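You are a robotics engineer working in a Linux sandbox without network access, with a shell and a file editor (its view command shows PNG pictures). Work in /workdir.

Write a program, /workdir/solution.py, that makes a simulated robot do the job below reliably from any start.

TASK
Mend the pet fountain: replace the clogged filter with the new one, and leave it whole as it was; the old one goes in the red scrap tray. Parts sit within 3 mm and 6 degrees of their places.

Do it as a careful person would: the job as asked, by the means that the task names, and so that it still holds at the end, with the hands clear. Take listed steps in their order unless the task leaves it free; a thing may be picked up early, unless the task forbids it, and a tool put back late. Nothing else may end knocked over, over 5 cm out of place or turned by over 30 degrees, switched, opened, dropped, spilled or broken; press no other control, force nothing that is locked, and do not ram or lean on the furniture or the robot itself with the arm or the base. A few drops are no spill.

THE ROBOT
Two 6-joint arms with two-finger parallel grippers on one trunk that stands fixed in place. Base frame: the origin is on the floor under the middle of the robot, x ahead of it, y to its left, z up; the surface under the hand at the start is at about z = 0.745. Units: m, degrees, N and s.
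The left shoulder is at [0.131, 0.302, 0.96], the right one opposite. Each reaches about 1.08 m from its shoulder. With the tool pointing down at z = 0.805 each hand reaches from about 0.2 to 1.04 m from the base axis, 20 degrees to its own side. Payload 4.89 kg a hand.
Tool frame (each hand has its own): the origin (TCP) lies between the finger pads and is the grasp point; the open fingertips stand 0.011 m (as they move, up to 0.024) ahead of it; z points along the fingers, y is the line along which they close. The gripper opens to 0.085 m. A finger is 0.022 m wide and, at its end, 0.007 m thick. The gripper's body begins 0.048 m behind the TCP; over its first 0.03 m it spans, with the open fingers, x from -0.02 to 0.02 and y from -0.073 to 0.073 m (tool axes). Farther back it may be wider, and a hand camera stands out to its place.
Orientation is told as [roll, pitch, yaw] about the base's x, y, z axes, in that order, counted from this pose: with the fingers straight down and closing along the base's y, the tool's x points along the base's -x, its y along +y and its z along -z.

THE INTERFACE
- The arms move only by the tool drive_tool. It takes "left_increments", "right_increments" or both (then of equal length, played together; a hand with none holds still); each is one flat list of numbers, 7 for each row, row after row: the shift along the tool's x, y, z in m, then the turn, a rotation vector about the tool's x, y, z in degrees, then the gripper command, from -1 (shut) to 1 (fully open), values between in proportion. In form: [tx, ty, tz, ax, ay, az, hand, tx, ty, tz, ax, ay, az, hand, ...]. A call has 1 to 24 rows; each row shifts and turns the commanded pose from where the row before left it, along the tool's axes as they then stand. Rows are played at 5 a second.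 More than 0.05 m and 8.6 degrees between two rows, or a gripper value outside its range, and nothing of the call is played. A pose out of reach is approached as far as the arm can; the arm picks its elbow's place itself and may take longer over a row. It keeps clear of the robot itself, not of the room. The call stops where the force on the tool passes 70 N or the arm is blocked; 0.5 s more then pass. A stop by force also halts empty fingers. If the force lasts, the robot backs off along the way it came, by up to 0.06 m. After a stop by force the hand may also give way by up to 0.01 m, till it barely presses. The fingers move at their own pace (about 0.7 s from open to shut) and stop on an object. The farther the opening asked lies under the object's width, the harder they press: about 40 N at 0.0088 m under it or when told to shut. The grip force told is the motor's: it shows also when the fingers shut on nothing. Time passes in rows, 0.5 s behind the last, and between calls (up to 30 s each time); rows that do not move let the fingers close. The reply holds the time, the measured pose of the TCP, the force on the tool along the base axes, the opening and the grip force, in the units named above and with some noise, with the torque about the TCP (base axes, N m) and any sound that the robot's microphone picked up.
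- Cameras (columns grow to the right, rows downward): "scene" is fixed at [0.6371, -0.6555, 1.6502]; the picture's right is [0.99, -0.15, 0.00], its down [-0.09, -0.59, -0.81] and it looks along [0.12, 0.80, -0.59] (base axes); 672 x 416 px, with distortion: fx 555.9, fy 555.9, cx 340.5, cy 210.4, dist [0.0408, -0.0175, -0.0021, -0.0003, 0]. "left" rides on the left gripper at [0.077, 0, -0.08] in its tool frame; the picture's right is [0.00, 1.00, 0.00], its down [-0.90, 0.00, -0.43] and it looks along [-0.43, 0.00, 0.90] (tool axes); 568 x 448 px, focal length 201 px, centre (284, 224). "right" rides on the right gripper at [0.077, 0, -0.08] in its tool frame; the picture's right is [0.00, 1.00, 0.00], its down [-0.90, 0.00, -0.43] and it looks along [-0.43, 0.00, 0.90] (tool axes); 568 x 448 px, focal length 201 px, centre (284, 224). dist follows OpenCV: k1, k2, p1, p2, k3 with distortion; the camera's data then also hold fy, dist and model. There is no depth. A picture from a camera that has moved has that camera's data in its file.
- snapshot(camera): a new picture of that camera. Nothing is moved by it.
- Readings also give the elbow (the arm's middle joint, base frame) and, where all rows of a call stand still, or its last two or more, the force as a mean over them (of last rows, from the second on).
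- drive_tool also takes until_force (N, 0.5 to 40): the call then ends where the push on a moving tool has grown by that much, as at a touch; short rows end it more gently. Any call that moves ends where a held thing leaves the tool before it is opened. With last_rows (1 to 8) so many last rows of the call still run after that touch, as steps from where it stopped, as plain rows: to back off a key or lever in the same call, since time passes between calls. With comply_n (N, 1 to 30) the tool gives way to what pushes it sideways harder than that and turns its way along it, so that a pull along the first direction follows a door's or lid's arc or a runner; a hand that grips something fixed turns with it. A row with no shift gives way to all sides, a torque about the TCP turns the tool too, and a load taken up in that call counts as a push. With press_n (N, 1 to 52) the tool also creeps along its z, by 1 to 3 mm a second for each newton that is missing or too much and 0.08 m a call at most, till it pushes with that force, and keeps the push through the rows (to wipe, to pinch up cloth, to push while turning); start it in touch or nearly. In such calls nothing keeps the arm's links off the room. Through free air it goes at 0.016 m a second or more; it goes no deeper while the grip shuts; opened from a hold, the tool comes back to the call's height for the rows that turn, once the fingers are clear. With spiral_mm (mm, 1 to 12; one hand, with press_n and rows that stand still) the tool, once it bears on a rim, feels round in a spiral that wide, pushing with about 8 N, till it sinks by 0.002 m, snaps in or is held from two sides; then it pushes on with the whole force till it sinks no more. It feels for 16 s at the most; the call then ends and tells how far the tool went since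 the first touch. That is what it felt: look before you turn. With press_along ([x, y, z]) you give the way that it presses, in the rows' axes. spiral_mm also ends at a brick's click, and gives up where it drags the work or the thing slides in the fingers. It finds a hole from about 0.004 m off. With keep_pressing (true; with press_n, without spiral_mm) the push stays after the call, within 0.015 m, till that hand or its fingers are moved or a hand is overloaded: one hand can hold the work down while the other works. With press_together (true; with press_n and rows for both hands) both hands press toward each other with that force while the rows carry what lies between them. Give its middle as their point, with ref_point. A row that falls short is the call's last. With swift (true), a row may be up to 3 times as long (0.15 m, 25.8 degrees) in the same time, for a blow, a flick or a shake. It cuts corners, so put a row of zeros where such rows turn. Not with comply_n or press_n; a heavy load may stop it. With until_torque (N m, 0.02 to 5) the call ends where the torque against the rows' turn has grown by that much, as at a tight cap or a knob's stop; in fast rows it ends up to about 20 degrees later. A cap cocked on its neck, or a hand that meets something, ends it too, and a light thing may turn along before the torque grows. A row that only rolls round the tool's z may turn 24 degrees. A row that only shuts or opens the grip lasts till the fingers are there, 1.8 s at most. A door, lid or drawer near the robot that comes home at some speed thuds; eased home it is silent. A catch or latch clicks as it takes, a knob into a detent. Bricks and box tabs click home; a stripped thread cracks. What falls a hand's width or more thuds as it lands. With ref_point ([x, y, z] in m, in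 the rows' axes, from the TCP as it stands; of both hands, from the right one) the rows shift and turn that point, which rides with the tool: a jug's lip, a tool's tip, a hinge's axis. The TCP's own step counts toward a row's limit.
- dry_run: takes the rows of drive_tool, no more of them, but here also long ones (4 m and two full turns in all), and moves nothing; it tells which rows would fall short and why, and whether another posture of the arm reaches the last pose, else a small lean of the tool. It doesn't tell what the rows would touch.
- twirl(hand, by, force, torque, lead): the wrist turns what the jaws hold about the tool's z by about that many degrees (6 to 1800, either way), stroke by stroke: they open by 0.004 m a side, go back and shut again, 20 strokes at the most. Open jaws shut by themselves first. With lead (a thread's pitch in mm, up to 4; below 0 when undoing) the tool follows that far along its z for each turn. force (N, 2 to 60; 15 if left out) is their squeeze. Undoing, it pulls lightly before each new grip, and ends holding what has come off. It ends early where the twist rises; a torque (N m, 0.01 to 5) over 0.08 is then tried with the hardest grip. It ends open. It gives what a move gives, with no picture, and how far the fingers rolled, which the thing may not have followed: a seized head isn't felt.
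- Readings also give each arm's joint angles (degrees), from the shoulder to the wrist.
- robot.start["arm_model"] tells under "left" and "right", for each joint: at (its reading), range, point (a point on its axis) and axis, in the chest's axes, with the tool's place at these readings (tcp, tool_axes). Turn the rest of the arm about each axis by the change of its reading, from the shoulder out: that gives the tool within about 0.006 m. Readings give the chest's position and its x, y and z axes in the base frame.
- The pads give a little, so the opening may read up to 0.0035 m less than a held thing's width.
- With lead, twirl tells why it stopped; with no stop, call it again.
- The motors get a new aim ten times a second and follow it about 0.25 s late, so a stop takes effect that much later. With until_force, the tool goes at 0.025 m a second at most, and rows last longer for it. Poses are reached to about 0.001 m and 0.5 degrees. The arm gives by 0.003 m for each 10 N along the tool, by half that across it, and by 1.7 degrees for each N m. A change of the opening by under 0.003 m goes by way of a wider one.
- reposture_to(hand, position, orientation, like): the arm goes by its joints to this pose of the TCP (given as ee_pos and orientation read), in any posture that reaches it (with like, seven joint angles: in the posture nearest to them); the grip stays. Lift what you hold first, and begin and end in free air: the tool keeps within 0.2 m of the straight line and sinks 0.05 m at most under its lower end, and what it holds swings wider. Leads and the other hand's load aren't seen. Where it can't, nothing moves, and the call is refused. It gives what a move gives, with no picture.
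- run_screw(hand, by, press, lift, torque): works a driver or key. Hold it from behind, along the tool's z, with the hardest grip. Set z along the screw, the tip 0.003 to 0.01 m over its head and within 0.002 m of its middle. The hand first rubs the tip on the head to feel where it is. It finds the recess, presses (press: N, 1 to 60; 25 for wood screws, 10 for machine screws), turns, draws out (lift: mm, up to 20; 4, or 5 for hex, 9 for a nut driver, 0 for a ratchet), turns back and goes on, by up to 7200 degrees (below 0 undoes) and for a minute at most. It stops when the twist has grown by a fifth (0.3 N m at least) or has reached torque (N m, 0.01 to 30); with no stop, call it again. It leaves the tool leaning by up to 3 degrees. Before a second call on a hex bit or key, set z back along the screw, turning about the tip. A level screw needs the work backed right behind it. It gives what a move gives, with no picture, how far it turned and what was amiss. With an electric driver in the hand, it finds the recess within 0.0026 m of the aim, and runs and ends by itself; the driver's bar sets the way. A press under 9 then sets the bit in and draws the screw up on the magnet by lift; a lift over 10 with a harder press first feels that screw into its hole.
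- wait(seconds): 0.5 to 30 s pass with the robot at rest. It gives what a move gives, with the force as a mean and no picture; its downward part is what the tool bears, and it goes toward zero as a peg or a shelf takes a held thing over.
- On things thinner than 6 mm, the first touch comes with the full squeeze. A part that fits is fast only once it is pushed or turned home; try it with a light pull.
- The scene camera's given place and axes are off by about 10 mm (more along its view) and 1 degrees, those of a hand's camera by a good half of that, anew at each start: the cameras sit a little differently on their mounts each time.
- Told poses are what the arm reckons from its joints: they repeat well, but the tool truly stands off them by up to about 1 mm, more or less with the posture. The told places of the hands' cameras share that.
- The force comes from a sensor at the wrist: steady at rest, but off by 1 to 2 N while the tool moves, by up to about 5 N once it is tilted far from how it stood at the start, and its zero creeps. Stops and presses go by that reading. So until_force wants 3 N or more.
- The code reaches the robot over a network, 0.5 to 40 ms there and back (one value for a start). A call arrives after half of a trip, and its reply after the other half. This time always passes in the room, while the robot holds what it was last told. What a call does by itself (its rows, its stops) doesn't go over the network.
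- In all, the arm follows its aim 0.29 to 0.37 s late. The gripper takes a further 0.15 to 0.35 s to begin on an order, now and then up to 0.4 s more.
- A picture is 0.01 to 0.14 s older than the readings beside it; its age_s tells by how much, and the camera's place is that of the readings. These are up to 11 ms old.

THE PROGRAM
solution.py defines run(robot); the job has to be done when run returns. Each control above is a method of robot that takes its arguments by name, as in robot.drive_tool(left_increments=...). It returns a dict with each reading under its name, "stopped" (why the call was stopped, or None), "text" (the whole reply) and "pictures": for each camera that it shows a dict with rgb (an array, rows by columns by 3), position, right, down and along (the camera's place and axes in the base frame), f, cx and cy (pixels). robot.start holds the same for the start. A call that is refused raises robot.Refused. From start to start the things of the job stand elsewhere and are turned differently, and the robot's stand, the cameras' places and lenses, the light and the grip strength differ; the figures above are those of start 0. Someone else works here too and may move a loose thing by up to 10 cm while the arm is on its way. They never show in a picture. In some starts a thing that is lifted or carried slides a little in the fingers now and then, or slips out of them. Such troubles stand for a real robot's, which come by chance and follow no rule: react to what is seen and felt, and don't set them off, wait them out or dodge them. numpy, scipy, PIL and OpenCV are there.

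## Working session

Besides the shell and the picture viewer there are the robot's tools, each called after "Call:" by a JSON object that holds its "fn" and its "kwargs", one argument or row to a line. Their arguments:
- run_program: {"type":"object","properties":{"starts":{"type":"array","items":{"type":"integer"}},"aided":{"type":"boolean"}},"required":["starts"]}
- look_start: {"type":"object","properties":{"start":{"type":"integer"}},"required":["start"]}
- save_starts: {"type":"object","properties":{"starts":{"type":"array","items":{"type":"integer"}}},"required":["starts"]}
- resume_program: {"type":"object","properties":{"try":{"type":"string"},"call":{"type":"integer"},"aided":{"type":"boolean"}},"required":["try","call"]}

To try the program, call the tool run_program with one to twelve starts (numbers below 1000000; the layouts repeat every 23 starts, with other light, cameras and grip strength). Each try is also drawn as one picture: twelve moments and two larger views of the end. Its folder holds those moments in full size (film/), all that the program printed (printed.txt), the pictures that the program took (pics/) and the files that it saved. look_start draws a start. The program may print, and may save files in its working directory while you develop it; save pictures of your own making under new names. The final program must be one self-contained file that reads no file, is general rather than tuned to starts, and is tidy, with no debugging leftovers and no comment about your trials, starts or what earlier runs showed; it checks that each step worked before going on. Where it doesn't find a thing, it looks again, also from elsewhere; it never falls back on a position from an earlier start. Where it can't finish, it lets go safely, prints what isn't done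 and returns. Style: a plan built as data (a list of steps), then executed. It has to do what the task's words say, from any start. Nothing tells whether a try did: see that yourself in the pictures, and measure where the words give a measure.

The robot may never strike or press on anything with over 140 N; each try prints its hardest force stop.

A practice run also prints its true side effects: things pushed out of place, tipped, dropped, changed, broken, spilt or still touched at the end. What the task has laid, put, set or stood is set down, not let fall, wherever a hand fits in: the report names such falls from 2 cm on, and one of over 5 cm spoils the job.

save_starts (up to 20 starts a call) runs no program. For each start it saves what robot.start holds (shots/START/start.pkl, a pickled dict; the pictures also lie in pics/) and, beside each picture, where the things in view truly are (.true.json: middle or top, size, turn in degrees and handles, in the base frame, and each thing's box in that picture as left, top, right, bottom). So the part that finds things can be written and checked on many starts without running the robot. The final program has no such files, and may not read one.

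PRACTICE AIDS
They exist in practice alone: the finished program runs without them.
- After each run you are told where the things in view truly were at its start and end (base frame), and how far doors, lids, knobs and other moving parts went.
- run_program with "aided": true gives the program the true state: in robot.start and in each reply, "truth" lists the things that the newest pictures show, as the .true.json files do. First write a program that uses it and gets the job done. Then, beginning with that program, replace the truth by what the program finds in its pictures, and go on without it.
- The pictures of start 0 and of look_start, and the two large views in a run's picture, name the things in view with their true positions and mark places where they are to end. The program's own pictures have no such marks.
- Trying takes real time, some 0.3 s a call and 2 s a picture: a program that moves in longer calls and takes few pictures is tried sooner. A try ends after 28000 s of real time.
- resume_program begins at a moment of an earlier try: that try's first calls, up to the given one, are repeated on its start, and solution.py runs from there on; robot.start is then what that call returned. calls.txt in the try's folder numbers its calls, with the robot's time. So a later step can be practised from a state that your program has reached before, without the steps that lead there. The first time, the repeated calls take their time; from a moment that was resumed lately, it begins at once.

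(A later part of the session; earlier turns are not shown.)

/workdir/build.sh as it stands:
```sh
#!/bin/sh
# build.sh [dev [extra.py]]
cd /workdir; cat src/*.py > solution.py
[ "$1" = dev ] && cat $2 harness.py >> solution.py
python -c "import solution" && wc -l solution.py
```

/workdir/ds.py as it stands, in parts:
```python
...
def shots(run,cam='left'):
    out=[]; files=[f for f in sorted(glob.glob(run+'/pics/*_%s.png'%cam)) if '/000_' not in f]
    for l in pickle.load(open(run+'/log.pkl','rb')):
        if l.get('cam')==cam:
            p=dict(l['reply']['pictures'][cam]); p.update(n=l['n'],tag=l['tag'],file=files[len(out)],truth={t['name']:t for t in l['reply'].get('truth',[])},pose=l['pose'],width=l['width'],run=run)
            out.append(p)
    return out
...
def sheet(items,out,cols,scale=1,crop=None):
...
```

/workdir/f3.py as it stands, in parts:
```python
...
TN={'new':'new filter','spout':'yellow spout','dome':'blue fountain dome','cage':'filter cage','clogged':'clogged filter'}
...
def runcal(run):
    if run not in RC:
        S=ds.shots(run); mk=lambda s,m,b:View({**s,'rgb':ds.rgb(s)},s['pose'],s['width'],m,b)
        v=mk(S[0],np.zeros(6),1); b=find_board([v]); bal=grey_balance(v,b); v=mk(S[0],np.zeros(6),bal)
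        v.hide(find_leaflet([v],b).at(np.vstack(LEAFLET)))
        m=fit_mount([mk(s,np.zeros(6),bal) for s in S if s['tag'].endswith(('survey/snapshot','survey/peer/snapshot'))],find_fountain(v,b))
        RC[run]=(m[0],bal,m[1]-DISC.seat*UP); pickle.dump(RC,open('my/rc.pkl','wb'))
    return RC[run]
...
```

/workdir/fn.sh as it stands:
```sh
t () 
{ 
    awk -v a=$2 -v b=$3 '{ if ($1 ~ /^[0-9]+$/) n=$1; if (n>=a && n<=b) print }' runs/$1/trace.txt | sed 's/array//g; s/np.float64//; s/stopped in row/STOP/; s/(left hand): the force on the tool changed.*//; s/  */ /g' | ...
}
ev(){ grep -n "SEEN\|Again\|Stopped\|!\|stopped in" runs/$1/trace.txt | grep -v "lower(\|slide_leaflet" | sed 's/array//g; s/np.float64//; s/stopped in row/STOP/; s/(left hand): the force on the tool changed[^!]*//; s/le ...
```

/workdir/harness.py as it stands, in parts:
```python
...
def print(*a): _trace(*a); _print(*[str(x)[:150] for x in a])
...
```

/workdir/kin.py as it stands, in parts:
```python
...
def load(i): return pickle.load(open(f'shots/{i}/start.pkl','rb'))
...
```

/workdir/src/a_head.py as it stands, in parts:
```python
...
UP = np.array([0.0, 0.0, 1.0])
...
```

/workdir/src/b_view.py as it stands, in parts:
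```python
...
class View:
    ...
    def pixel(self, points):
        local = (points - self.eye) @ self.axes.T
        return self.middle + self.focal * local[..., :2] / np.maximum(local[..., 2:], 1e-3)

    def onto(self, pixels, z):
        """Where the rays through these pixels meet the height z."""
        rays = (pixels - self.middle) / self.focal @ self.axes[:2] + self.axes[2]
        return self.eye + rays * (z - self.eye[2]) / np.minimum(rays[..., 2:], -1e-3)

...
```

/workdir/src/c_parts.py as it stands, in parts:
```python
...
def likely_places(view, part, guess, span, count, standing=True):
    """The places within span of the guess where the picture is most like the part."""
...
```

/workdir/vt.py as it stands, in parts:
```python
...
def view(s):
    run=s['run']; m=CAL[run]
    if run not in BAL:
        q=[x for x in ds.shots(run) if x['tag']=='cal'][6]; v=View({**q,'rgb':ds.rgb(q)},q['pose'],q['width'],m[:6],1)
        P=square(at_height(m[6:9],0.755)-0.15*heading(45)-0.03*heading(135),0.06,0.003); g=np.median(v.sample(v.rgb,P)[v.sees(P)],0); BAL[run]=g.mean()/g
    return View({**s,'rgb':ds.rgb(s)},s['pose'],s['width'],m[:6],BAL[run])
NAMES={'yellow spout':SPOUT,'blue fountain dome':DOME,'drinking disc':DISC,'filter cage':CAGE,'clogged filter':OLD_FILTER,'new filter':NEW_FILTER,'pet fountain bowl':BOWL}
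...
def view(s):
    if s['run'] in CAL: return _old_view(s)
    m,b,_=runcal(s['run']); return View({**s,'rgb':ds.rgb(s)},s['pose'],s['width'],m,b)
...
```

```bash
cd /workdir; cat harness.py; cat x_turn.py; cat x_fall.py; cat f3.py f4.py f5.py; ls runs | tail -30
```

```text
# ======== development harness
import pickle as _pk, sys as _sys, traceback as _tb
_F=[]
_print=print
def _trace(*a): _F.append(' '.join(str(x) for x in a))
def print(*a): _trace(*a); _print(*[str(x)[:150] for x in a])
class _Spy:
    def __init__(s, robot):
        s._r=robot; s.start=robot.start; s.Refused=robot.Refused; s.log=[]; s.last=robot.start; s.n=0; s.truth={}
        s._keep('start',{},robot.start,'start')
    def _tag(s):
        f=_sys._getframe(2); out=[]
        while f and f.f_code.co_name not in('run','_real_run'):
            n=f.f_code.co_name
            if n not in('carry_out','play','go','look','<listcomp>','<genexpr>'):
                p=f.f_locals.get('part'); out.append(n+('(%s)'%p.name.split()[0] if hasattr(p,'name') else ''))
            f=f.f_back
        return '/'.join(out[::-1])
    def _keep(s,what,k,r,tag):
        d={a:b for a,b in r.items() if a!='pictures'}
        d['pictures']={c:{a:b for a,b in p.items() if a!='rgb'} for c,p in r.get('pictures',{}).items()}
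        for t in r.get('truth',[]): s.truth[t['name']]=t
        e=dict(n=s.n,tag=tag,reply=d,what=what,args=k)
        if what=='snapshot':
            c=k['camera']; e['cam']=c
            if c!='scene': e.update(pose=(np.array(s.last[c+'_ee_pos']),posture(*s.last[c+'_orientation'])),width=s.last[c+'_width'])
        elif 'clock' in r and what!='start':
            s.last=r; a='right' if 'right_increments' in k else 'left'; e['side']=a
            extra=['!'+l[:170] for l in r['text'].split('\n') if not l.startswith(('left_','right_','chest','clock','hardest','left joints','right joints','truth','stopped'))]
            _trace('%3d %5.1f'%(s.n,r['clock']),a[0],tag,r[a+'_ee_pos'],'F',r[a+'_force'],'w',r[a+'_width'],r[a+'_finger_force'],{x:y for x,y in k.items() if 'incr' not in x} or '',(r['stopped'] or '')[:70],*extra)
        s.log.append(e); s.n+=1
    def __getattr__(s,name):
        def call(**k):
            tag=s._tag(); r=getattr(s._r,name)(**k); s._keep(name,k,r,tag); return r
        return call
def _watch(name):
    f=globals()[name]
    def g(*a,**k):
        r=f(*a,**k)
        if name=='sight': _trace('      sight',a[1].name,np.round(a[2],3),a[3],'->',r and (r.place.round(4),round(r.quality,2),round(r.tilt(),1)))
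        else: _trace('     ',name,'->',r)
        return r
    globals()[name]=g
for _n in ('sight','find_board','find_leaflet','find_tray','find_fountain'):
    if _n in globals(): _watch(_n)
_real_run=run
def run(robot):
    np.set_printoptions(suppress=True,precision=4,linewidth=200)
    spy=_Spy(robot)
    try: _real_run(spy)
    except Exception: _trace(_tb.format_exc()); _print(_tb.format_exc()[-500:])
    finally:
        _pk.dump(spy.log,open('log.pkl','wb')); open('trace.txt','w').write('\n'.join(_F)+'\n')


# ---- experiment: turn parts upside down and right them again
TN={SPOUT:'yellow spout',DOME:'blue fountain dome',DISC:'drinking disc',CAGE:'filter cage',OLD_FILTER:'clogged filter',NEW_FILTER:'new filter'}
_search=Mender.search
def search(m,part):
    seen=_search(m,part); t=m.robot.truth[TN[part]]
    _trace('   SEEN',part.name,'true tilt',t['tilt'],'got',round(seen.tilt()),round(bearing(seen.axis)),((seen.middle(part)-t['centre'])*1000).round(1),round(seen.quality,2))
    if part not in FILTERS and abs(t['tilt']-90)>30 and (t['tilt']<90)!=(seen.tilt()<90): seen=seen.reversed(part)
    return seen
Mender.search=search
def flip(m,part):
    if part is CAGE and m.table.cage_covered(): return
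    exp=np.zeros(3)
    for _ in range(3):
        m.unseen=[part]; seen=m.search(part)
        if abs(seen.axis[2])<0.3 and exp@seen.axis<-0.5: seen=seen.reversed(part)
        if seen.tilt()>170 or part in FILTERS and seen.tilt()>60: break
        exp=-m.move_out(part,seen.reversed(part))
    m.unseen=[part]; m.stand_up(part); m.unseen=[]
PLAN=PLAN[:3]+[('f',flip,NEW_FILTER),PLAN[3],('f',flip,SPOUT),PLAN[4],('f',flip,DOME),PLAN[5],PLAN[6],('f',flip,CAGE)]


# ---- experiment: drop parts in odd poses and photograph them
TN={SPOUT:'yellow spout',DOME:'blue fountain dome',DISC:'drinking disc',CAGE:'filter cage',OLD_FILTER:'clogged filter',NEW_FILTER:'new filter'}
RNG=np.random.default_rng()
def photo(m,part):
    t=m.robot.truth[TN[part]]; c=np.array(t['centre']); az=usual_azimuth(c); ax=leaning(az,30)
    m.left.opening=WIDEST
    for a,b in ((0,0),(-0.06,0.09),(-0.06,-0.09),(0.07,0)):
        eye=c+0.2*UP+a*heading(az)+b*heading(az+90)
        if m.table.room('left',eye-ax@CAMERA,ax,gripper_skin(WIDEST))>0.01: m.travel(eye-ax@CAMERA,ax); m.snapshot()
        c=np.array(m.robot.truth[TN[part]]['centre'])
    t=m.robot.truth[TN[part]]; print(part.name,t['centre'],t['tilt'])
    m.table.loose[part]=m.table.ground(c)
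def tumble(m,part):
    T=m.table; arm=m.left; foot=m.locate(part); arm.opening=part.waist+0.022
    for t0 in (-35,-25,-15,0):
        room,az,_=max((T.room('left',*part_grip(part,foot,a,t0),gripper_skin(arm.opening),part),a,t0) for a in usual_azimuth(foot)+np.arange(100,200,15))
        if room>0.005: break
    m.travel(*part_grip(part,foot+0.13*UP,az,t0))
    if arm.go(*part_grip(part,foot,az,t0),step=0.005,until_force=6): print('touch',part.name,t0)
    tcp,ax=arm.measured(); arm.open_to(part.waist-0.009); arm.holding=True; m.part=part; m.tilt=t0; m.hold=ax.T@(foot-tcp); T.loose[part]=foot
    m.lift(); m.carry(at_height(foot,0.92))
    spot=T.free_spot(part); az=usual_azimuth(spot)+RNG.uniform(0,30)
    t1=RNG.uniform(55,68); ax=leaning(az,t1); arm.go(at_height(spot,0.92)-ax@m.hold,ax)
    z=RNG.uniform(0.8,0.87)
    while T.room('left',at_height(spot,z)-ax@m.hold,ax,gripper_skin(WIDEST),part)<0.02 and z<0.9: z+=0.01
    arm.go(at_height(spot,z)-ax@m.hold,ax)
    arm.open_to(WIDEST); arm.go(arm.place+0.08*UP); print(t0,round(t1),round(z,2))
    photo(m,part)
def cage_off(m):
    if CAGE not in m.table.loose and m.table.loose[DISC][2]<0.77: tumble(m,CAGE)
PLAN=[PLAN[0],PLAN[1],PLAN[2],('a',tumble,NEW_FILTER),('a',tumble,SPOUT),('a',tumble,DOME),PLAN[5],('c',cage_off),('a',lambda m: m.table.loose[DISC][2]>0.77 or CAGE in m.table.loose or 1/0),('a',tumble,OLD_FILTER)]
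from vt import *
import itertools
TN={'new':'new filter','spout':'yellow spout','dome':'blue fountain dome','cage':'filter cage','clogged':'clogged filter'}
def groups(run,key):
    A=ds.shots('runs/'+run); out=[]
    for k,G in itertools.groupby(A,key=lambda s:'inspect(%s)'%key in s['tag']):
        G=list(G)
        T=[s['truth'][TN[key]] for s in G if TN[key] in s['truth']]
        if k and T: out.append((G,T[-1]))
    return out
def runcal(run):
    if run not in RC:
        S=ds.shots(run); mk=lambda s,m,b:View({**s,'rgb':ds.rgb(s)},s['pose'],s['width'],m,b)
        v=mk(S[0],np.zeros(6),1); b=find_board([v]); bal=grey_balance(v,b); v=mk(S[0],np.zeros(6),bal)
        v.hide(find_leaflet([v],b).at(np.vstack(LEAFLET)))
        m=fit_mount([mk(s,np.zeros(6),bal) for s in S if s['tag'].endswith(('survey/snapshot','survey/peer/snapshot'))],find_fountain(v,b))
        RC[run]=(m[0],bal,m[1]-DISC.seat*UP); pickle.dump(RC,open('my/rc.pkl','wb'))
    return RC[run]
def pcrop(s,c,lab,half=0.036,n=170):
    v=view(s); g=np.linspace(-half,half,n); P=c+g[None,:,None]*v.axes[0]+g[:,None,None]*v.axes[1]
    return np.clip(v.sample(v.rgb,P),0,255).astype(np.uint8),lab
if __name__=='__main__':
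  items=[]
  for run,key,idx in (('025_start25','spout',(0,1,2,5)),('025_start31','spout',(0,1)),('025_start25','cage',(0,2,5))):
    runcal('runs/'+run); Gs=groups(run,key)
    for i in idx:
        G,t=Gs[i]
        row=[pcrop(s,np.array(t['centre']),'%s %d %s'%(run[-2:],s['n'],t['tilt']),0.026 if key=='spout' else 0.04,150) for s in G][:4]
        items+=row+[(np.zeros_like(row[0][0]),'')]*(4-len(row))
  ds.sheet(items,'my/a.png',8)
from f3 import *
for run in sys.argv[1].split(','):
  runcal('runs/'+run)
  for key in sys.argv[2].split(','):
    part=NAMES[TN[key]]
    for G,t in groups(run,key):
        V=[view(s) for s in G]; c=np.array(t['centre'])
        if len(V)<2 or not V[0].sees(c[None,None]) or V[0].grain(c)>0.0016: continue
        s=fit_lying(V,part,c+[0.005,-0.004,0]); r=way_up(V,part,s)
        extra=''
        if part not in FILTERS:
            o=fit_contours(V,part,r.middle(part),-r.axis); extra='q %.2f m %.2f | other q %.2f m %.2f'%(r.quality,mouths_match(V,part,r),o.quality,mouths_match(V,part,o))
        print(run[-2:],G[0]['n'],key,len(V),t['tilt'],'->',round(r.tilt()),round(bearing(r.axis)),((r.middle(part)-c)*1000).round(1),extra or round(r.quality,2))
from f3 import *
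for run in sys.argv[1].split(','):
  runcal('runs/'+run); last={}
  for s in ds.shots('runs/'+run):
    last.update(s['truth'])
    if not s['tag'].endswith(')/peer/snapshot') or 'inspect' in s['tag']: continue
    key=s['tag'].split('search(')[-1].split(')')[0]
    if key not in sys.argv[2].split(','): continue
    t=last.get(TN[key]); part=NAMES[TN[key]]
    if not t or t['centre'][2]>0.87 or (t['tilt']<10 and key=='new'): continue
    v=view(s); c=np.array(t['centre']); mid=v.onto(v.middle,0.755); out=[]
    for pl in likely_places(v,part,mid,0.25,3,False):
        r=fit_lying([v],part,pl+part.height/2*UP)
        out.append('%s%d:%.2f'%('*' if apart(r.middle(part),c)<0.03 else '',apart(pl,c)*1000,r.quality))
    print(run[-2:],s['n'],key,t['tilt'],'off %d'%(apart(mid,c)*1000),*out)
021_start5
021_start6
022_start0
022_start10
022_start16
022_start21
022_start5
022_start6
023_start0
023_start10
023_start16
023_start21
023_start5
023_start6
024_start23
024_start24
024_start25
024_start26
024_start27
024_start28
024_start29
024_start30
024_start31
024_start32
024_start33
024_start34
025_start25
025_start26
025_start31
025_start33
```

View /workdir/start0/pics/000_scene.png

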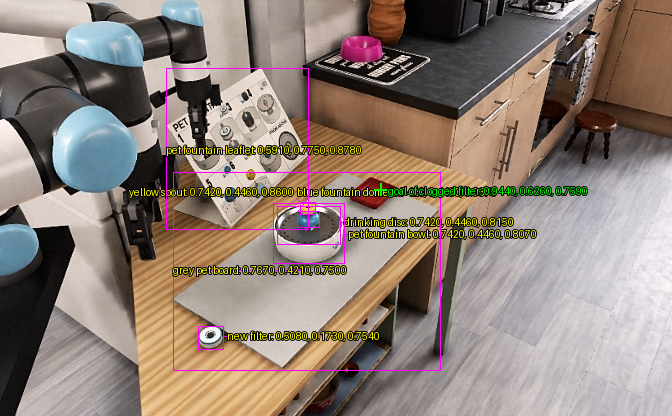

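```bash
cd /workdir; cat vt.py; cat ds.py; ./build.sh; time python f5.py 025_start25,025_start26,025_start31,025_start33 dome,cage,new,spout 2>&1 | tail -70
```

```text
import ds,pickle,sys,time,numpy as np
exec(''.join(open('src/'+f).read() for f in sorted(ds.os.listdir('src')) if f[0] in 'abcdefg' and f.endswith('.py')))
np.set_printoptions(suppress=True,linewidth=200)
CAL=pickle.load(open('my/cal.pkl','rb')); BAL={}
def view(s):
    run=s['run']; m=CAL[run]
    if run not in BAL:
        q=[x for x in ds.shots(run) if x['tag']=='cal'][6]; v=View({**q,'rgb':ds.rgb(q)},q['pose'],q['width'],m[:6],1)
        P=square(at_height(m[6:9],0.755)-0.15*heading(45)-0.03*heading(135),0.06,0.003); g=np.median(v.sample(v.rgb,P)[v.sees(P)],0); BAL[run]=g.mean()/g
    return View({**s,'rgb':ds.rgb(s)},s['pose'],s['width'],m[:6],BAL[run])
NAMES={'yellow spout':SPOUT,'blue fountain dome':DOME,'drinking disc':DISC,'filter cage':CAGE,'clogged filter':OLD_FILTER,'new filter':NEW_FILTER,'pet fountain bowl':BOWL}
def true(s,name):
    t=s['truth'][name]; return np.array([*t['centre'][:2],t['foot_top_z'][0]])
try: RC=pickle.load(open('my/rc.pkl','rb'))
except Exception: RC={}
def runcal(run):
    if run not in RC:
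        S=ds.shots(run); mk=lambda s,m,b:View({**s,'rgb':ds.rgb(s)},s['pose'],s['width'],m,b)
        v=mk(S[0],np.zeros(6),1); b=find_board([v]); bal=grey_balance(v,b); v=mk(S[0],np.zeros(6),bal)
        v.hide(find_leaflet([v],b).at(np.vstack(LEAFLET)))
        m=fit_mount([mk(s,np.zeros(6),bal) for s in S if s['tag'].endswith(('survey/snapshot','survey/peer/snapshot'))],find_fountain(v,b))
        RC[run]=(m[0],bal,m[1]-DISC.seat*UP); pickle.dump(RC,open('my/rc.pkl','wb'))
    return RC[run]
_old_view=view
def view(s):
    if s['run'] in CAL: return _old_view(s)
    m,b,_=runcal(s['run']); return View({**s,'rgb':ds.rgb(s)},s['pose'],s['width'],m,b)
def crop(s,p,half=0.05,step=0.0004,gain=1.0):
    v=view(s); return (np.clip(v.sample(v.rgb,square(p,half,step))*gain,0,255).astype(np.uint8),s['run'][-3:]+' %d '%s['n']+s['tag'][-26:-9])
import pickle,glob,numpy as np,cv2,os
def shots(run,cam='left'):
    out=[]; files=[f for f in sorted(glob.glob(run+'/pics/*_%s.png'%cam)) if '/000_' not in f]
    for l in pickle.load(open(run+'/log.pkl','rb')):
        if l.get('cam')==cam:
            p=dict(l['reply']['pictures'][cam]); p.update(n=l['n'],tag=l['tag'],file=files[len(out)],truth={t['name']:t for t in l['reply'].get('truth',[])},pose=l['pose'],width=l['width'],run=run)
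            out.append(p)
    return out
def rgb(p): return cv2.imread(p['file'])[:,:,::-1].copy()
def sheet(items,out,cols,scale=1,crop=None):
    ims=[]
    for it in items:
        im,lab=(rgb(it),it['run'][-3:]+' %d '%it['n']+it['tag']) if isinstance(it,dict) else it
        if crop: im=im[crop[1]:crop[3],crop[0]:crop[2]]
        im=cv2.resize(im,None,fx=scale,fy=scale,interpolation=cv2.INTER_AREA if scale<1 else cv2.INTER_CUBIC).copy()
        cv2.putText(im,lab,(3,12),0,0.42,(255,0,255),1); ims.append(im)
    while len(ims)%cols: ims.append(np.zeros_like(ims[0]))
    cv2.imwrite(out,np.vstack([np.hstack(ims[i:i+cols]) for i in range(0,len(ims),cols)])[:,:,::-1])
1665 solution.py
25 66 new 90 off 16 *1:0.77 189:0.66 193:0.31
25 80 new 90 off 17 *1:0.82 193:0.41 220:0.38
25 131 spout 0 off 6 *1:0.95 247:0.00 135:0.03
25 166 spout 90 off 17 *0:0.84 134:0.00 90:0.00
25 195 spout 180 off 24 *1:0.90 127:0.08 79:0.00
25 213 spout 180 off 23 *1:0.91 128:0.08 244:0.00
25 244 spout 90 off 12 *3:0.85 119:0.00 235:0.00
25 268 spout 0 off 20 *1:0.82 126:0.00 125:0.00
25 299 dome 0 off 7 *0:0.93 254:0.84 102:0.54
25 334 dome 180 off 65 *1:0.95 292:0.84 314:0.54
25 352 dome 180 off 66 *1:0.95 290:0.78 315:0.54
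25 385 dome 90 off 12 241:0.72 *4:0.81 262:0.59
25 414 dome 90 off 10 244:0.86 *2:0.81 256:0.60
25 446 dome 90 off 7 244:0.85 *7:0.85 254:0.59
25 478 dome 0 off 35 *2:0.93 234:0.78 116:0.55
25 527 cage 0 off 8 *2:0.83 233:0.75 166:0.59
25 558 cage 90 off 21 *1:0.73 219:0.70 260:0.65
25 585 cage 90 off 112 *1:0.82 150:0.49 247:0.56
25 616 cage 0 off 20 *2:0.80 225:0.72 161:0.56
25 630 cage 0 off 6 *2:0.88 232:0.74 166:0.57
25 661 cage 90 off 24 *2:0.84 225:0.65 249:0.69
26 63 new 90 off 7 *1:0.74 191:0.29 200:0.36
26 76 new 90 off 8 *0:0.78 192:0.36 198:0.30
26 102 new 90 off 156 *5:0.73 331:0.34 377:0.36
26 193 new 90 off 13 *3:0.44 248:0.34 209:0.34
26 214 new 90 off 12 230:0.35 *4:0.36 257:0.40
26 240 new 90 off 63 *6:0.36 208:0.32 178:0.32
31 65 new 90 off 4 *1:0.72 196:0.16 *31:0.23
31 78 new 90 off 3 *0:0.67 194:0.16 *31:0.23
31 102 new 180 off 11 *0:0.95 182:0.16 185:0.24
31 120 spout 0 off 9 *0:0.79 255:0.00 67:0.00
31 148 spout 90 off 9 *3:0.73 *29:0.36 254:0.00
31 295 spout 180 off 582 381:0.20 383:0.16 645:0.00
31 297 spout 180 off 623 406:0.23 422:0.24 487:0.00
31 299 spout 180 off 775
31 303 spout 180 off 568 365:0.21 380:0.23 487:0.00
31 305 spout 180 off 556 362:0.21 361:0.19 622:0.00
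31 307 spout 180 off 920
31 309 spout 180 off 782
33 62 new 90 off 9 *1:0.29 120:0.36 195:0.43
33 72 new 90 off 152 *4:0.58 363:0.28 *33:0.47
33 90 new 90 off 10 *1:0.33 195:0.49 121:0.42
33 109 new 90 off 121 114:0.45 122:0.39 150:0.37
33 126 new 90 off 120 125:0.48 120:0.38 97:0.43
33 142 new 90 off 149 4:0.39 363:0.20 26:0.40
real	1m50.940s
user	1m50.678s
sys	0m0.105s
```

```bash
cd /workdir; . ./fn.sh; ev 025_start31 | tail -22; python - <<'E'
import pickle
L=pickle.load(open('runs/025_start31/log.pkl','rb'))
last=None
for l in L:
    for t in l['reply'].get('truth',[]):
        if t['name']=='yellow spout':
            c=[round(x,3) for x in t['centre']]+[t['tilt']]
            if c!=last: print(l['n'],l['tag'][-40:],c)
            last=c
E
```

```text
 SEEN new filter true tilt 0 got 0 0 [-0.6 -0.1 2. ] 0.98
 SEEN new filter true tilt 0 got 0 0 [-0.4 -0.3 1.5] 1.0
 58 108.5 l move_out(new) [0.9347, 0.0395, 0.791] F [-1.3, 1.4, 1.1] {'until_force': 3} STOP 9 
 SEEN new filter true tilt 90 got 87 177 [-0.6 -0.2 -0.4] 0.7
 SEEN new filter true tilt 90 got 91 -4 [-2.5 -0.7 1.4] 0.69
 97 171.8 l stand_up(new)/move_out(new) [0.9367, 0.0392, 0.7892] F [-2.2, 1.9, 0.6] {'until_force': 3} STOP 9 
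 SEEN new filter true tilt 180 got 0 0 [ 0.3 -0. 1.6] 1.0
110 186.2 l take_off(spout)/pick(spout)/lift/carry [0.9158, 0.1954, 0.903] F [-2.0, 1.4, -2.1] !heard: pop
 SEEN spout true tilt 0 got 180 -58 [-0.5 -0.7 -1.8] 0.64
142 239.7 l move_out(spout) [0.8575, -0.0038, 0.7872] F [0.9, -0.5, 2.0] {'until_force': 3} STOP 9 
 SEEN spout true tilt 90 got 94 113 [-1.8 -1.5 -4.2] 0.5
172 304.6 l move_out(spout)/travel [0.8345, -0.024, 0.9272] F [-4.4, 1.4, -3.9] !: row 11 (row 11: the arm would meet the robot's body; short by 0.02 m and 5.0 degrees)
Again: f, as the left arm fell short.
240 396.3 l search(spout)/search(spout)/inspect(spout)/peer/travel [0.5175, -0.2084, 0.9255] F [-0.5, 0.6, 0.2] !: row 3 (row 3: the arm would meet the other arm; short by 0.01 m and 1.0 degrees)
Again: f, as the left arm fell short.
289 467.4 l search(spout)/search(spout)/inspect(spout)/peer/travel [0.5263, -0.21, 0.9246] F [-1.0, 1.4, -0.4] !: row 3 (row 3: the arm would meet the other arm; short by 0.014 m and 2.0 degrees)
Again: f, as the left arm fell short.
292 475.0 l search(spout)/search(spout)/peer/travel [0.7089, -0.0468, 1.0045] F [-1.7, 1.2, -1.0] STOP 3 (left hand): the held thing left the tool; the comman !heard: thud, thud
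Again: f, as it slipped out of the fingers.
Stopped, as the spout isn't to be found. Not done: f; take off the dome; f; take off the disc; take off the cage; f.
0 start [0.919, 0.198, 0.86, 0]
110 take_off(spout)/pick(spout)/lift/carry [0.918, 0.198, 0.884, 0]
111 take_off(spout)/lower(spout)/carry [0.863, -0.017, 0.884, 0]
113 take_off(spout)/lower(spout)/carry [0.864, -0.017, 0.814, 0]
114 take_off(spout)/lower(spout)/carry [0.864, -0.017, 0.764, 0]
115 take_off(spout)/let_go(spout)/open_to [0.864, -0.017, 0.763, 0]
136 ut)/move_out(spout)/grasp(spout)/open_to [0.864, -0.017, 0.764, 1]
137 flip(spout)/move_out(spout)/travel [0.864, -0.017, 0.912, 1]
138 flip(spout)/move_out(spout)/travel [0.597, 0.048, 0.936, 60]
139 flip(spout)/move_out(spout)/travel [0.601, 0.048, 0.936, 60]
140 flip(spout)/move_out(spout)/travel [0.861, -0.014, 0.91, 90]
141 flip(spout)/move_out(spout)/travel [0.862, -0.015, 0.803, 90]
142 flip(spout)/move_out(spout) [0.862, -0.015, 0.772, 90]
167 ut)/move_out(spout)/grasp(spout)/open_to [0.86, -0.016, 0.772, 90]
168 flip(spout)/move_out(spout)/travel [0.86, -0.017, 0.912, 90]
169 flip(spout)/move_out(spout)/travel [0.6, 0.05, 0.943, 85]
170 flip(spout)/move_out(spout)/travel [0.599, 0.051, 0.943, 85]
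171 flip(spout)/move_out(spout)/travel [0.6, 0.051, 0.943, 85]
172 flip(spout)/move_out(spout)/travel [0.842, -0.015, 0.923, 151]
173 /search(spout)/search(spout)/peer/travel [0.801, -0.012, 0.994, 115]
174 earch(spout)/search(spout)/peer/snapshot [0.801, -0.012, 0.995, 115]
175 search(spout)/inspect(spout)/peer/travel [0.705, -0.012, 0.915, 110]
176 search(spout)/inspect(spout)/peer/travel [0.704, -0.013, 0.87, 110]
178 search(spout)/inspect(spout)/peer/travel [0.704, -0.013, 0.914, 110]
179 search(spout)/inspect(spout)/peer/travel [0.657, 0.071, 0.913, 95]
180 search(spout)/inspect(spout)/peer/travel [0.657, 0.07, 0.842, 95]
182 search(spout)/inspect(spout)/peer/travel [0.657, 0.07, 0.913, 95]
183 search(spout)/inspect(spout)/peer/travel [0.611, -0.016, 0.915, 120]
184 search(spout)/inspect(spout)/peer/travel [0.611, -0.016, 0.82, 120]
186 search(spout)/inspect(spout)/peer/travel [0.611, -0.016, 0.915, 120]
187 search(spout)/inspect(spout)/peer/travel [0.737, -0.123, 0.913, 95]
188 search(spout)/inspect(spout)/peer/travel [0.737, -0.123, 0.841, 95]
190 /search(spout)/search(spout)/peer/travel [0.737, -0.123, 0.913, 95]
191 /search(spout)/search(spout)/peer/travel [0.716, -0.046, 0.995, 115]
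193 search(spout)/inspect(spout)/peer/travel [0.615, -0.041, 0.914, 110]
194 search(spout)/inspect(spout)/peer/travel [0.615, -0.041, 0.851, 110]
196 search(spout)/inspect(spout)/peer/travel [0.615, -0.041, 0.914, 110]
197 search(spout)/inspect(spout)/peer/travel [0.575, 0.046, 0.912, 95]
198 search(spout)/inspect(spout)/peer/travel [0.576, 0.046, 0.823, 95]
200 search(spout)/inspect(spout)/peer/travel [0.576, 0.046, 0.913, 95]
201 search(spout)/inspect(spout)/peer/travel [0.521, -0.035, 0.916, 120]
202 search(spout)/inspect(spout)/peer/travel [0.521, -0.036, 0.801, 120]
204 search(spout)/inspect(spout)/peer/travel [0.521, -0.035, 0.916, 120]
205 search(spout)/inspect(spout)/peer/travel [0.636, -0.154, 0.913, 95]
206 search(spout)/inspect(spout)/peer/travel [0.636, -0.154, 0.823, 95]
208 /search(spout)/search(spout)/peer/travel [0.636, -0.155, 0.913, 95]
209 /search(spout)/search(spout)/peer/travel [0.845, 0.09, 0.995, 115]
211 search(spout)/inspect(spout)/peer/travel [0.783, 0.062, 0.948, 110]
212 arch(spout)/inspect(spout)/peer/snapshot [0.782, 0.062, 0.948, 110]
213 search(spout)/inspect(spout)/peer/travel [0.783, 0.062, 0.914, 110]
214 search(spout)/inspect(spout)/peer/travel [0.705, 0.105, 0.913, 95]
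215 search(spout)/inspect(spout)/peer/travel [0.705, 0.105, 0.919, 95]
217 search(spout)/inspect(spout)/peer/travel [0.705, 0.105, 0.913, 95]
218 search(spout)/inspect(spout)/peer/travel [0.69, 0.046, 0.915, 120]
219 search(spout)/inspect(spout)/peer/travel [0.69, 0.046, 0.897, 120]
221 search(spout)/inspect(spout)/peer/travel [0.69, 0.046, 0.915, 120]
222 search(spout)/inspect(spout)/peer/travel [0.829, -0.044, 0.92, 95]
224 /search(spout)/search(spout)/peer/travel [0.589, 0.151, 0.994, 115]
226 /search(spout)/search(spout)/peer/travel [0.652, -0.172, 0.994, 115]
228 search(spout)/inspect(spout)/peer/travel [0.564, -0.156, 0.914, 110]
229 search(spout)/inspect(spout)/peer/travel [0.563, -0.156, 0.882, 110]
231 search(spout)/inspect(spout)/peer/travel [0.564, -0.156, 0.914, 110]
232 search(spout)/inspect(spout)/peer/travel [0.614, -0.053, 0.913, 95]
233 search(spout)/inspect(spout)/peer/travel [0.615, -0.053, 0.852, 95]
235 search(spout)/inspect(spout)/peer/travel [0.614, -0.052, 0.912, 95]
236 search(spout)/inspect(spout)/peer/travel [0.472, -0.136, 0.915, 120]
237 search(spout)/inspect(spout)/peer/travel [0.472, -0.136, 0.831, 120]
239 search(spout)/inspect(spout)/peer/travel [0.472, -0.136, 0.915, 120]
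240 search(spout)/inspect(spout)/peer/travel [0.523, -0.209, 0.914, 107]
241 /search(spout)/search(spout)/peer/travel [0.802, -0.012, 0.995, 115]
243 search(spout)/inspect(spout)/peer/travel [0.731, -0.014, 0.942, 110]
245 search(spout)/inspect(spout)/peer/travel [0.658, 0.038, 0.913, 95]
247 search(spout)/inspect(spout)/peer/travel [0.637, -0.018, 0.916, 120]
248 search(spout)/inspect(spout)/peer/travel [0.637, -0.018, 0.892, 120]
250 search(spout)/inspect(spout)/peer/travel [0.637, -0.018, 0.915, 120]
251 search(spout)/inspect(spout)/peer/travel [0.764, -0.123, 0.913, 95]
253 /search(spout)/search(spout)/peer/travel [0.716, -0.045, 0.994, 115]
255 search(spout)/inspect(spout)/peer/travel [0.612, -0.039, 0.914, 110]
256 search(spout)/inspect(spout)/peer/travel [0.613, -0.039, 0.839, 110]
258 search(spout)/inspect(spout)/peer/travel [0.613, -0.039, 0.914, 110]
259 search(spout)/inspect(spout)/peer/travel [0.607, 0.067, 0.913, 95]
260 search(spout)/inspect(spout)/peer/travel [0.608, 0.067, 0.811, 95]
262 search(spout)/inspect(spout)/peer/travel [0.608, 0.067, 0.913, 95]
263 search(spout)/inspect(spout)/peer/travel [0.519, -0.032, 0.915, 120]
264 search(spout)/inspect(spout)/peer/travel [0.519, -0.033, 0.789, 120]
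266 search(spout)/inspect(spout)/peer/travel [0.519, -0.033, 0.915, 120]
267 search(spout)/inspect(spout)/peer/travel [0.633, -0.152, 0.912, 95]
268 search(spout)/inspect(spout)/peer/travel [0.634, -0.152, 0.811, 95]
270 /search(spout)/search(spout)/peer/travel [0.634, -0.152, 0.912, 95]
271 /search(spout)/search(spout)/peer/travel [0.846, 0.091, 0.994, 115]
273 /search(spout)/search(spout)/peer/travel [0.846, 0.09, 0.914, 115]
274 /search(spout)/search(spout)/peer/travel [0.59, 0.15, 0.913, 115]
275 /search(spout)/search(spout)/peer/travel [0.59, 0.15, 0.994, 115]
277 /search(spout)/search(spout)/peer/travel [0.653, -0.173, 0.995, 115]
279 search(spout)/inspect(spout)/peer/travel [0.575, -0.161, 0.917, 110]
281 search(spout)/inspect(spout)/peer/travel [0.626, -0.058, 0.913, 95]
282 search(spout)/inspect(spout)/peer/travel [0.626, -0.058, 0.888, 95]
284 search(spout)/inspect(spout)/peer/travel [0.626, -0.058, 0.912, 95]
285 search(spout)/inspect(spout)/peer/travel [0.484, -0.142, 0.915, 120]
286 search(spout)/inspect(spout)/peer/travel [0.484, -0.142, 0.867, 120]
288 search(spout)/inspect(spout)/peer/travel [0.484, -0.141, 0.914, 120]
289 search(spout)/inspect(spout)/peer/travel [0.532, -0.211, 0.913, 107]
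290 /search(spout)/search(spout)/peer/travel [0.803, -0.011, 0.993, 115]
292 /search(spout)/search(spout)/peer/travel [0.136, -0.122, 0.054, 179]
293 spout)/search(spout)/peer/travel/open_to [0.136, -0.122, 0.054, 180]
```

```bash
cd /workdir; cat > f6.py <<'E'
from f3 import *
items=[]
for run,n,key in (('025_start25',385,'dome'),('025_start25',299,'dome'),('025_start25',558,'cage'),('025_start33',90,'new'),('025_start33',109,'new'),('025_start26',214,'new')):
    runcal('runs/'+run); s=[s for s in ds.shots('runs/'+run) if s['n']==n][0]; v=view(s); part=NAMES[TN[key]]
    im=ds.rgb(s); mid=v.onto(v.middle,0.755)
    for i,pl in enumerate(likely_places(v,part,mid,0.25,3,False)):
        p=v.pixel(pl+part.height*UP).astype(int); cv2.circle(im,tuple(p),18,(255,0,0),1); cv2.putText(im,str(i),tuple(p+14),0,0.5,(255,0,0),1)
    items.append((im,key))
ds.sheet(items,'my/a.png',3)
E
python f6.py
```

```text
(no output)
```

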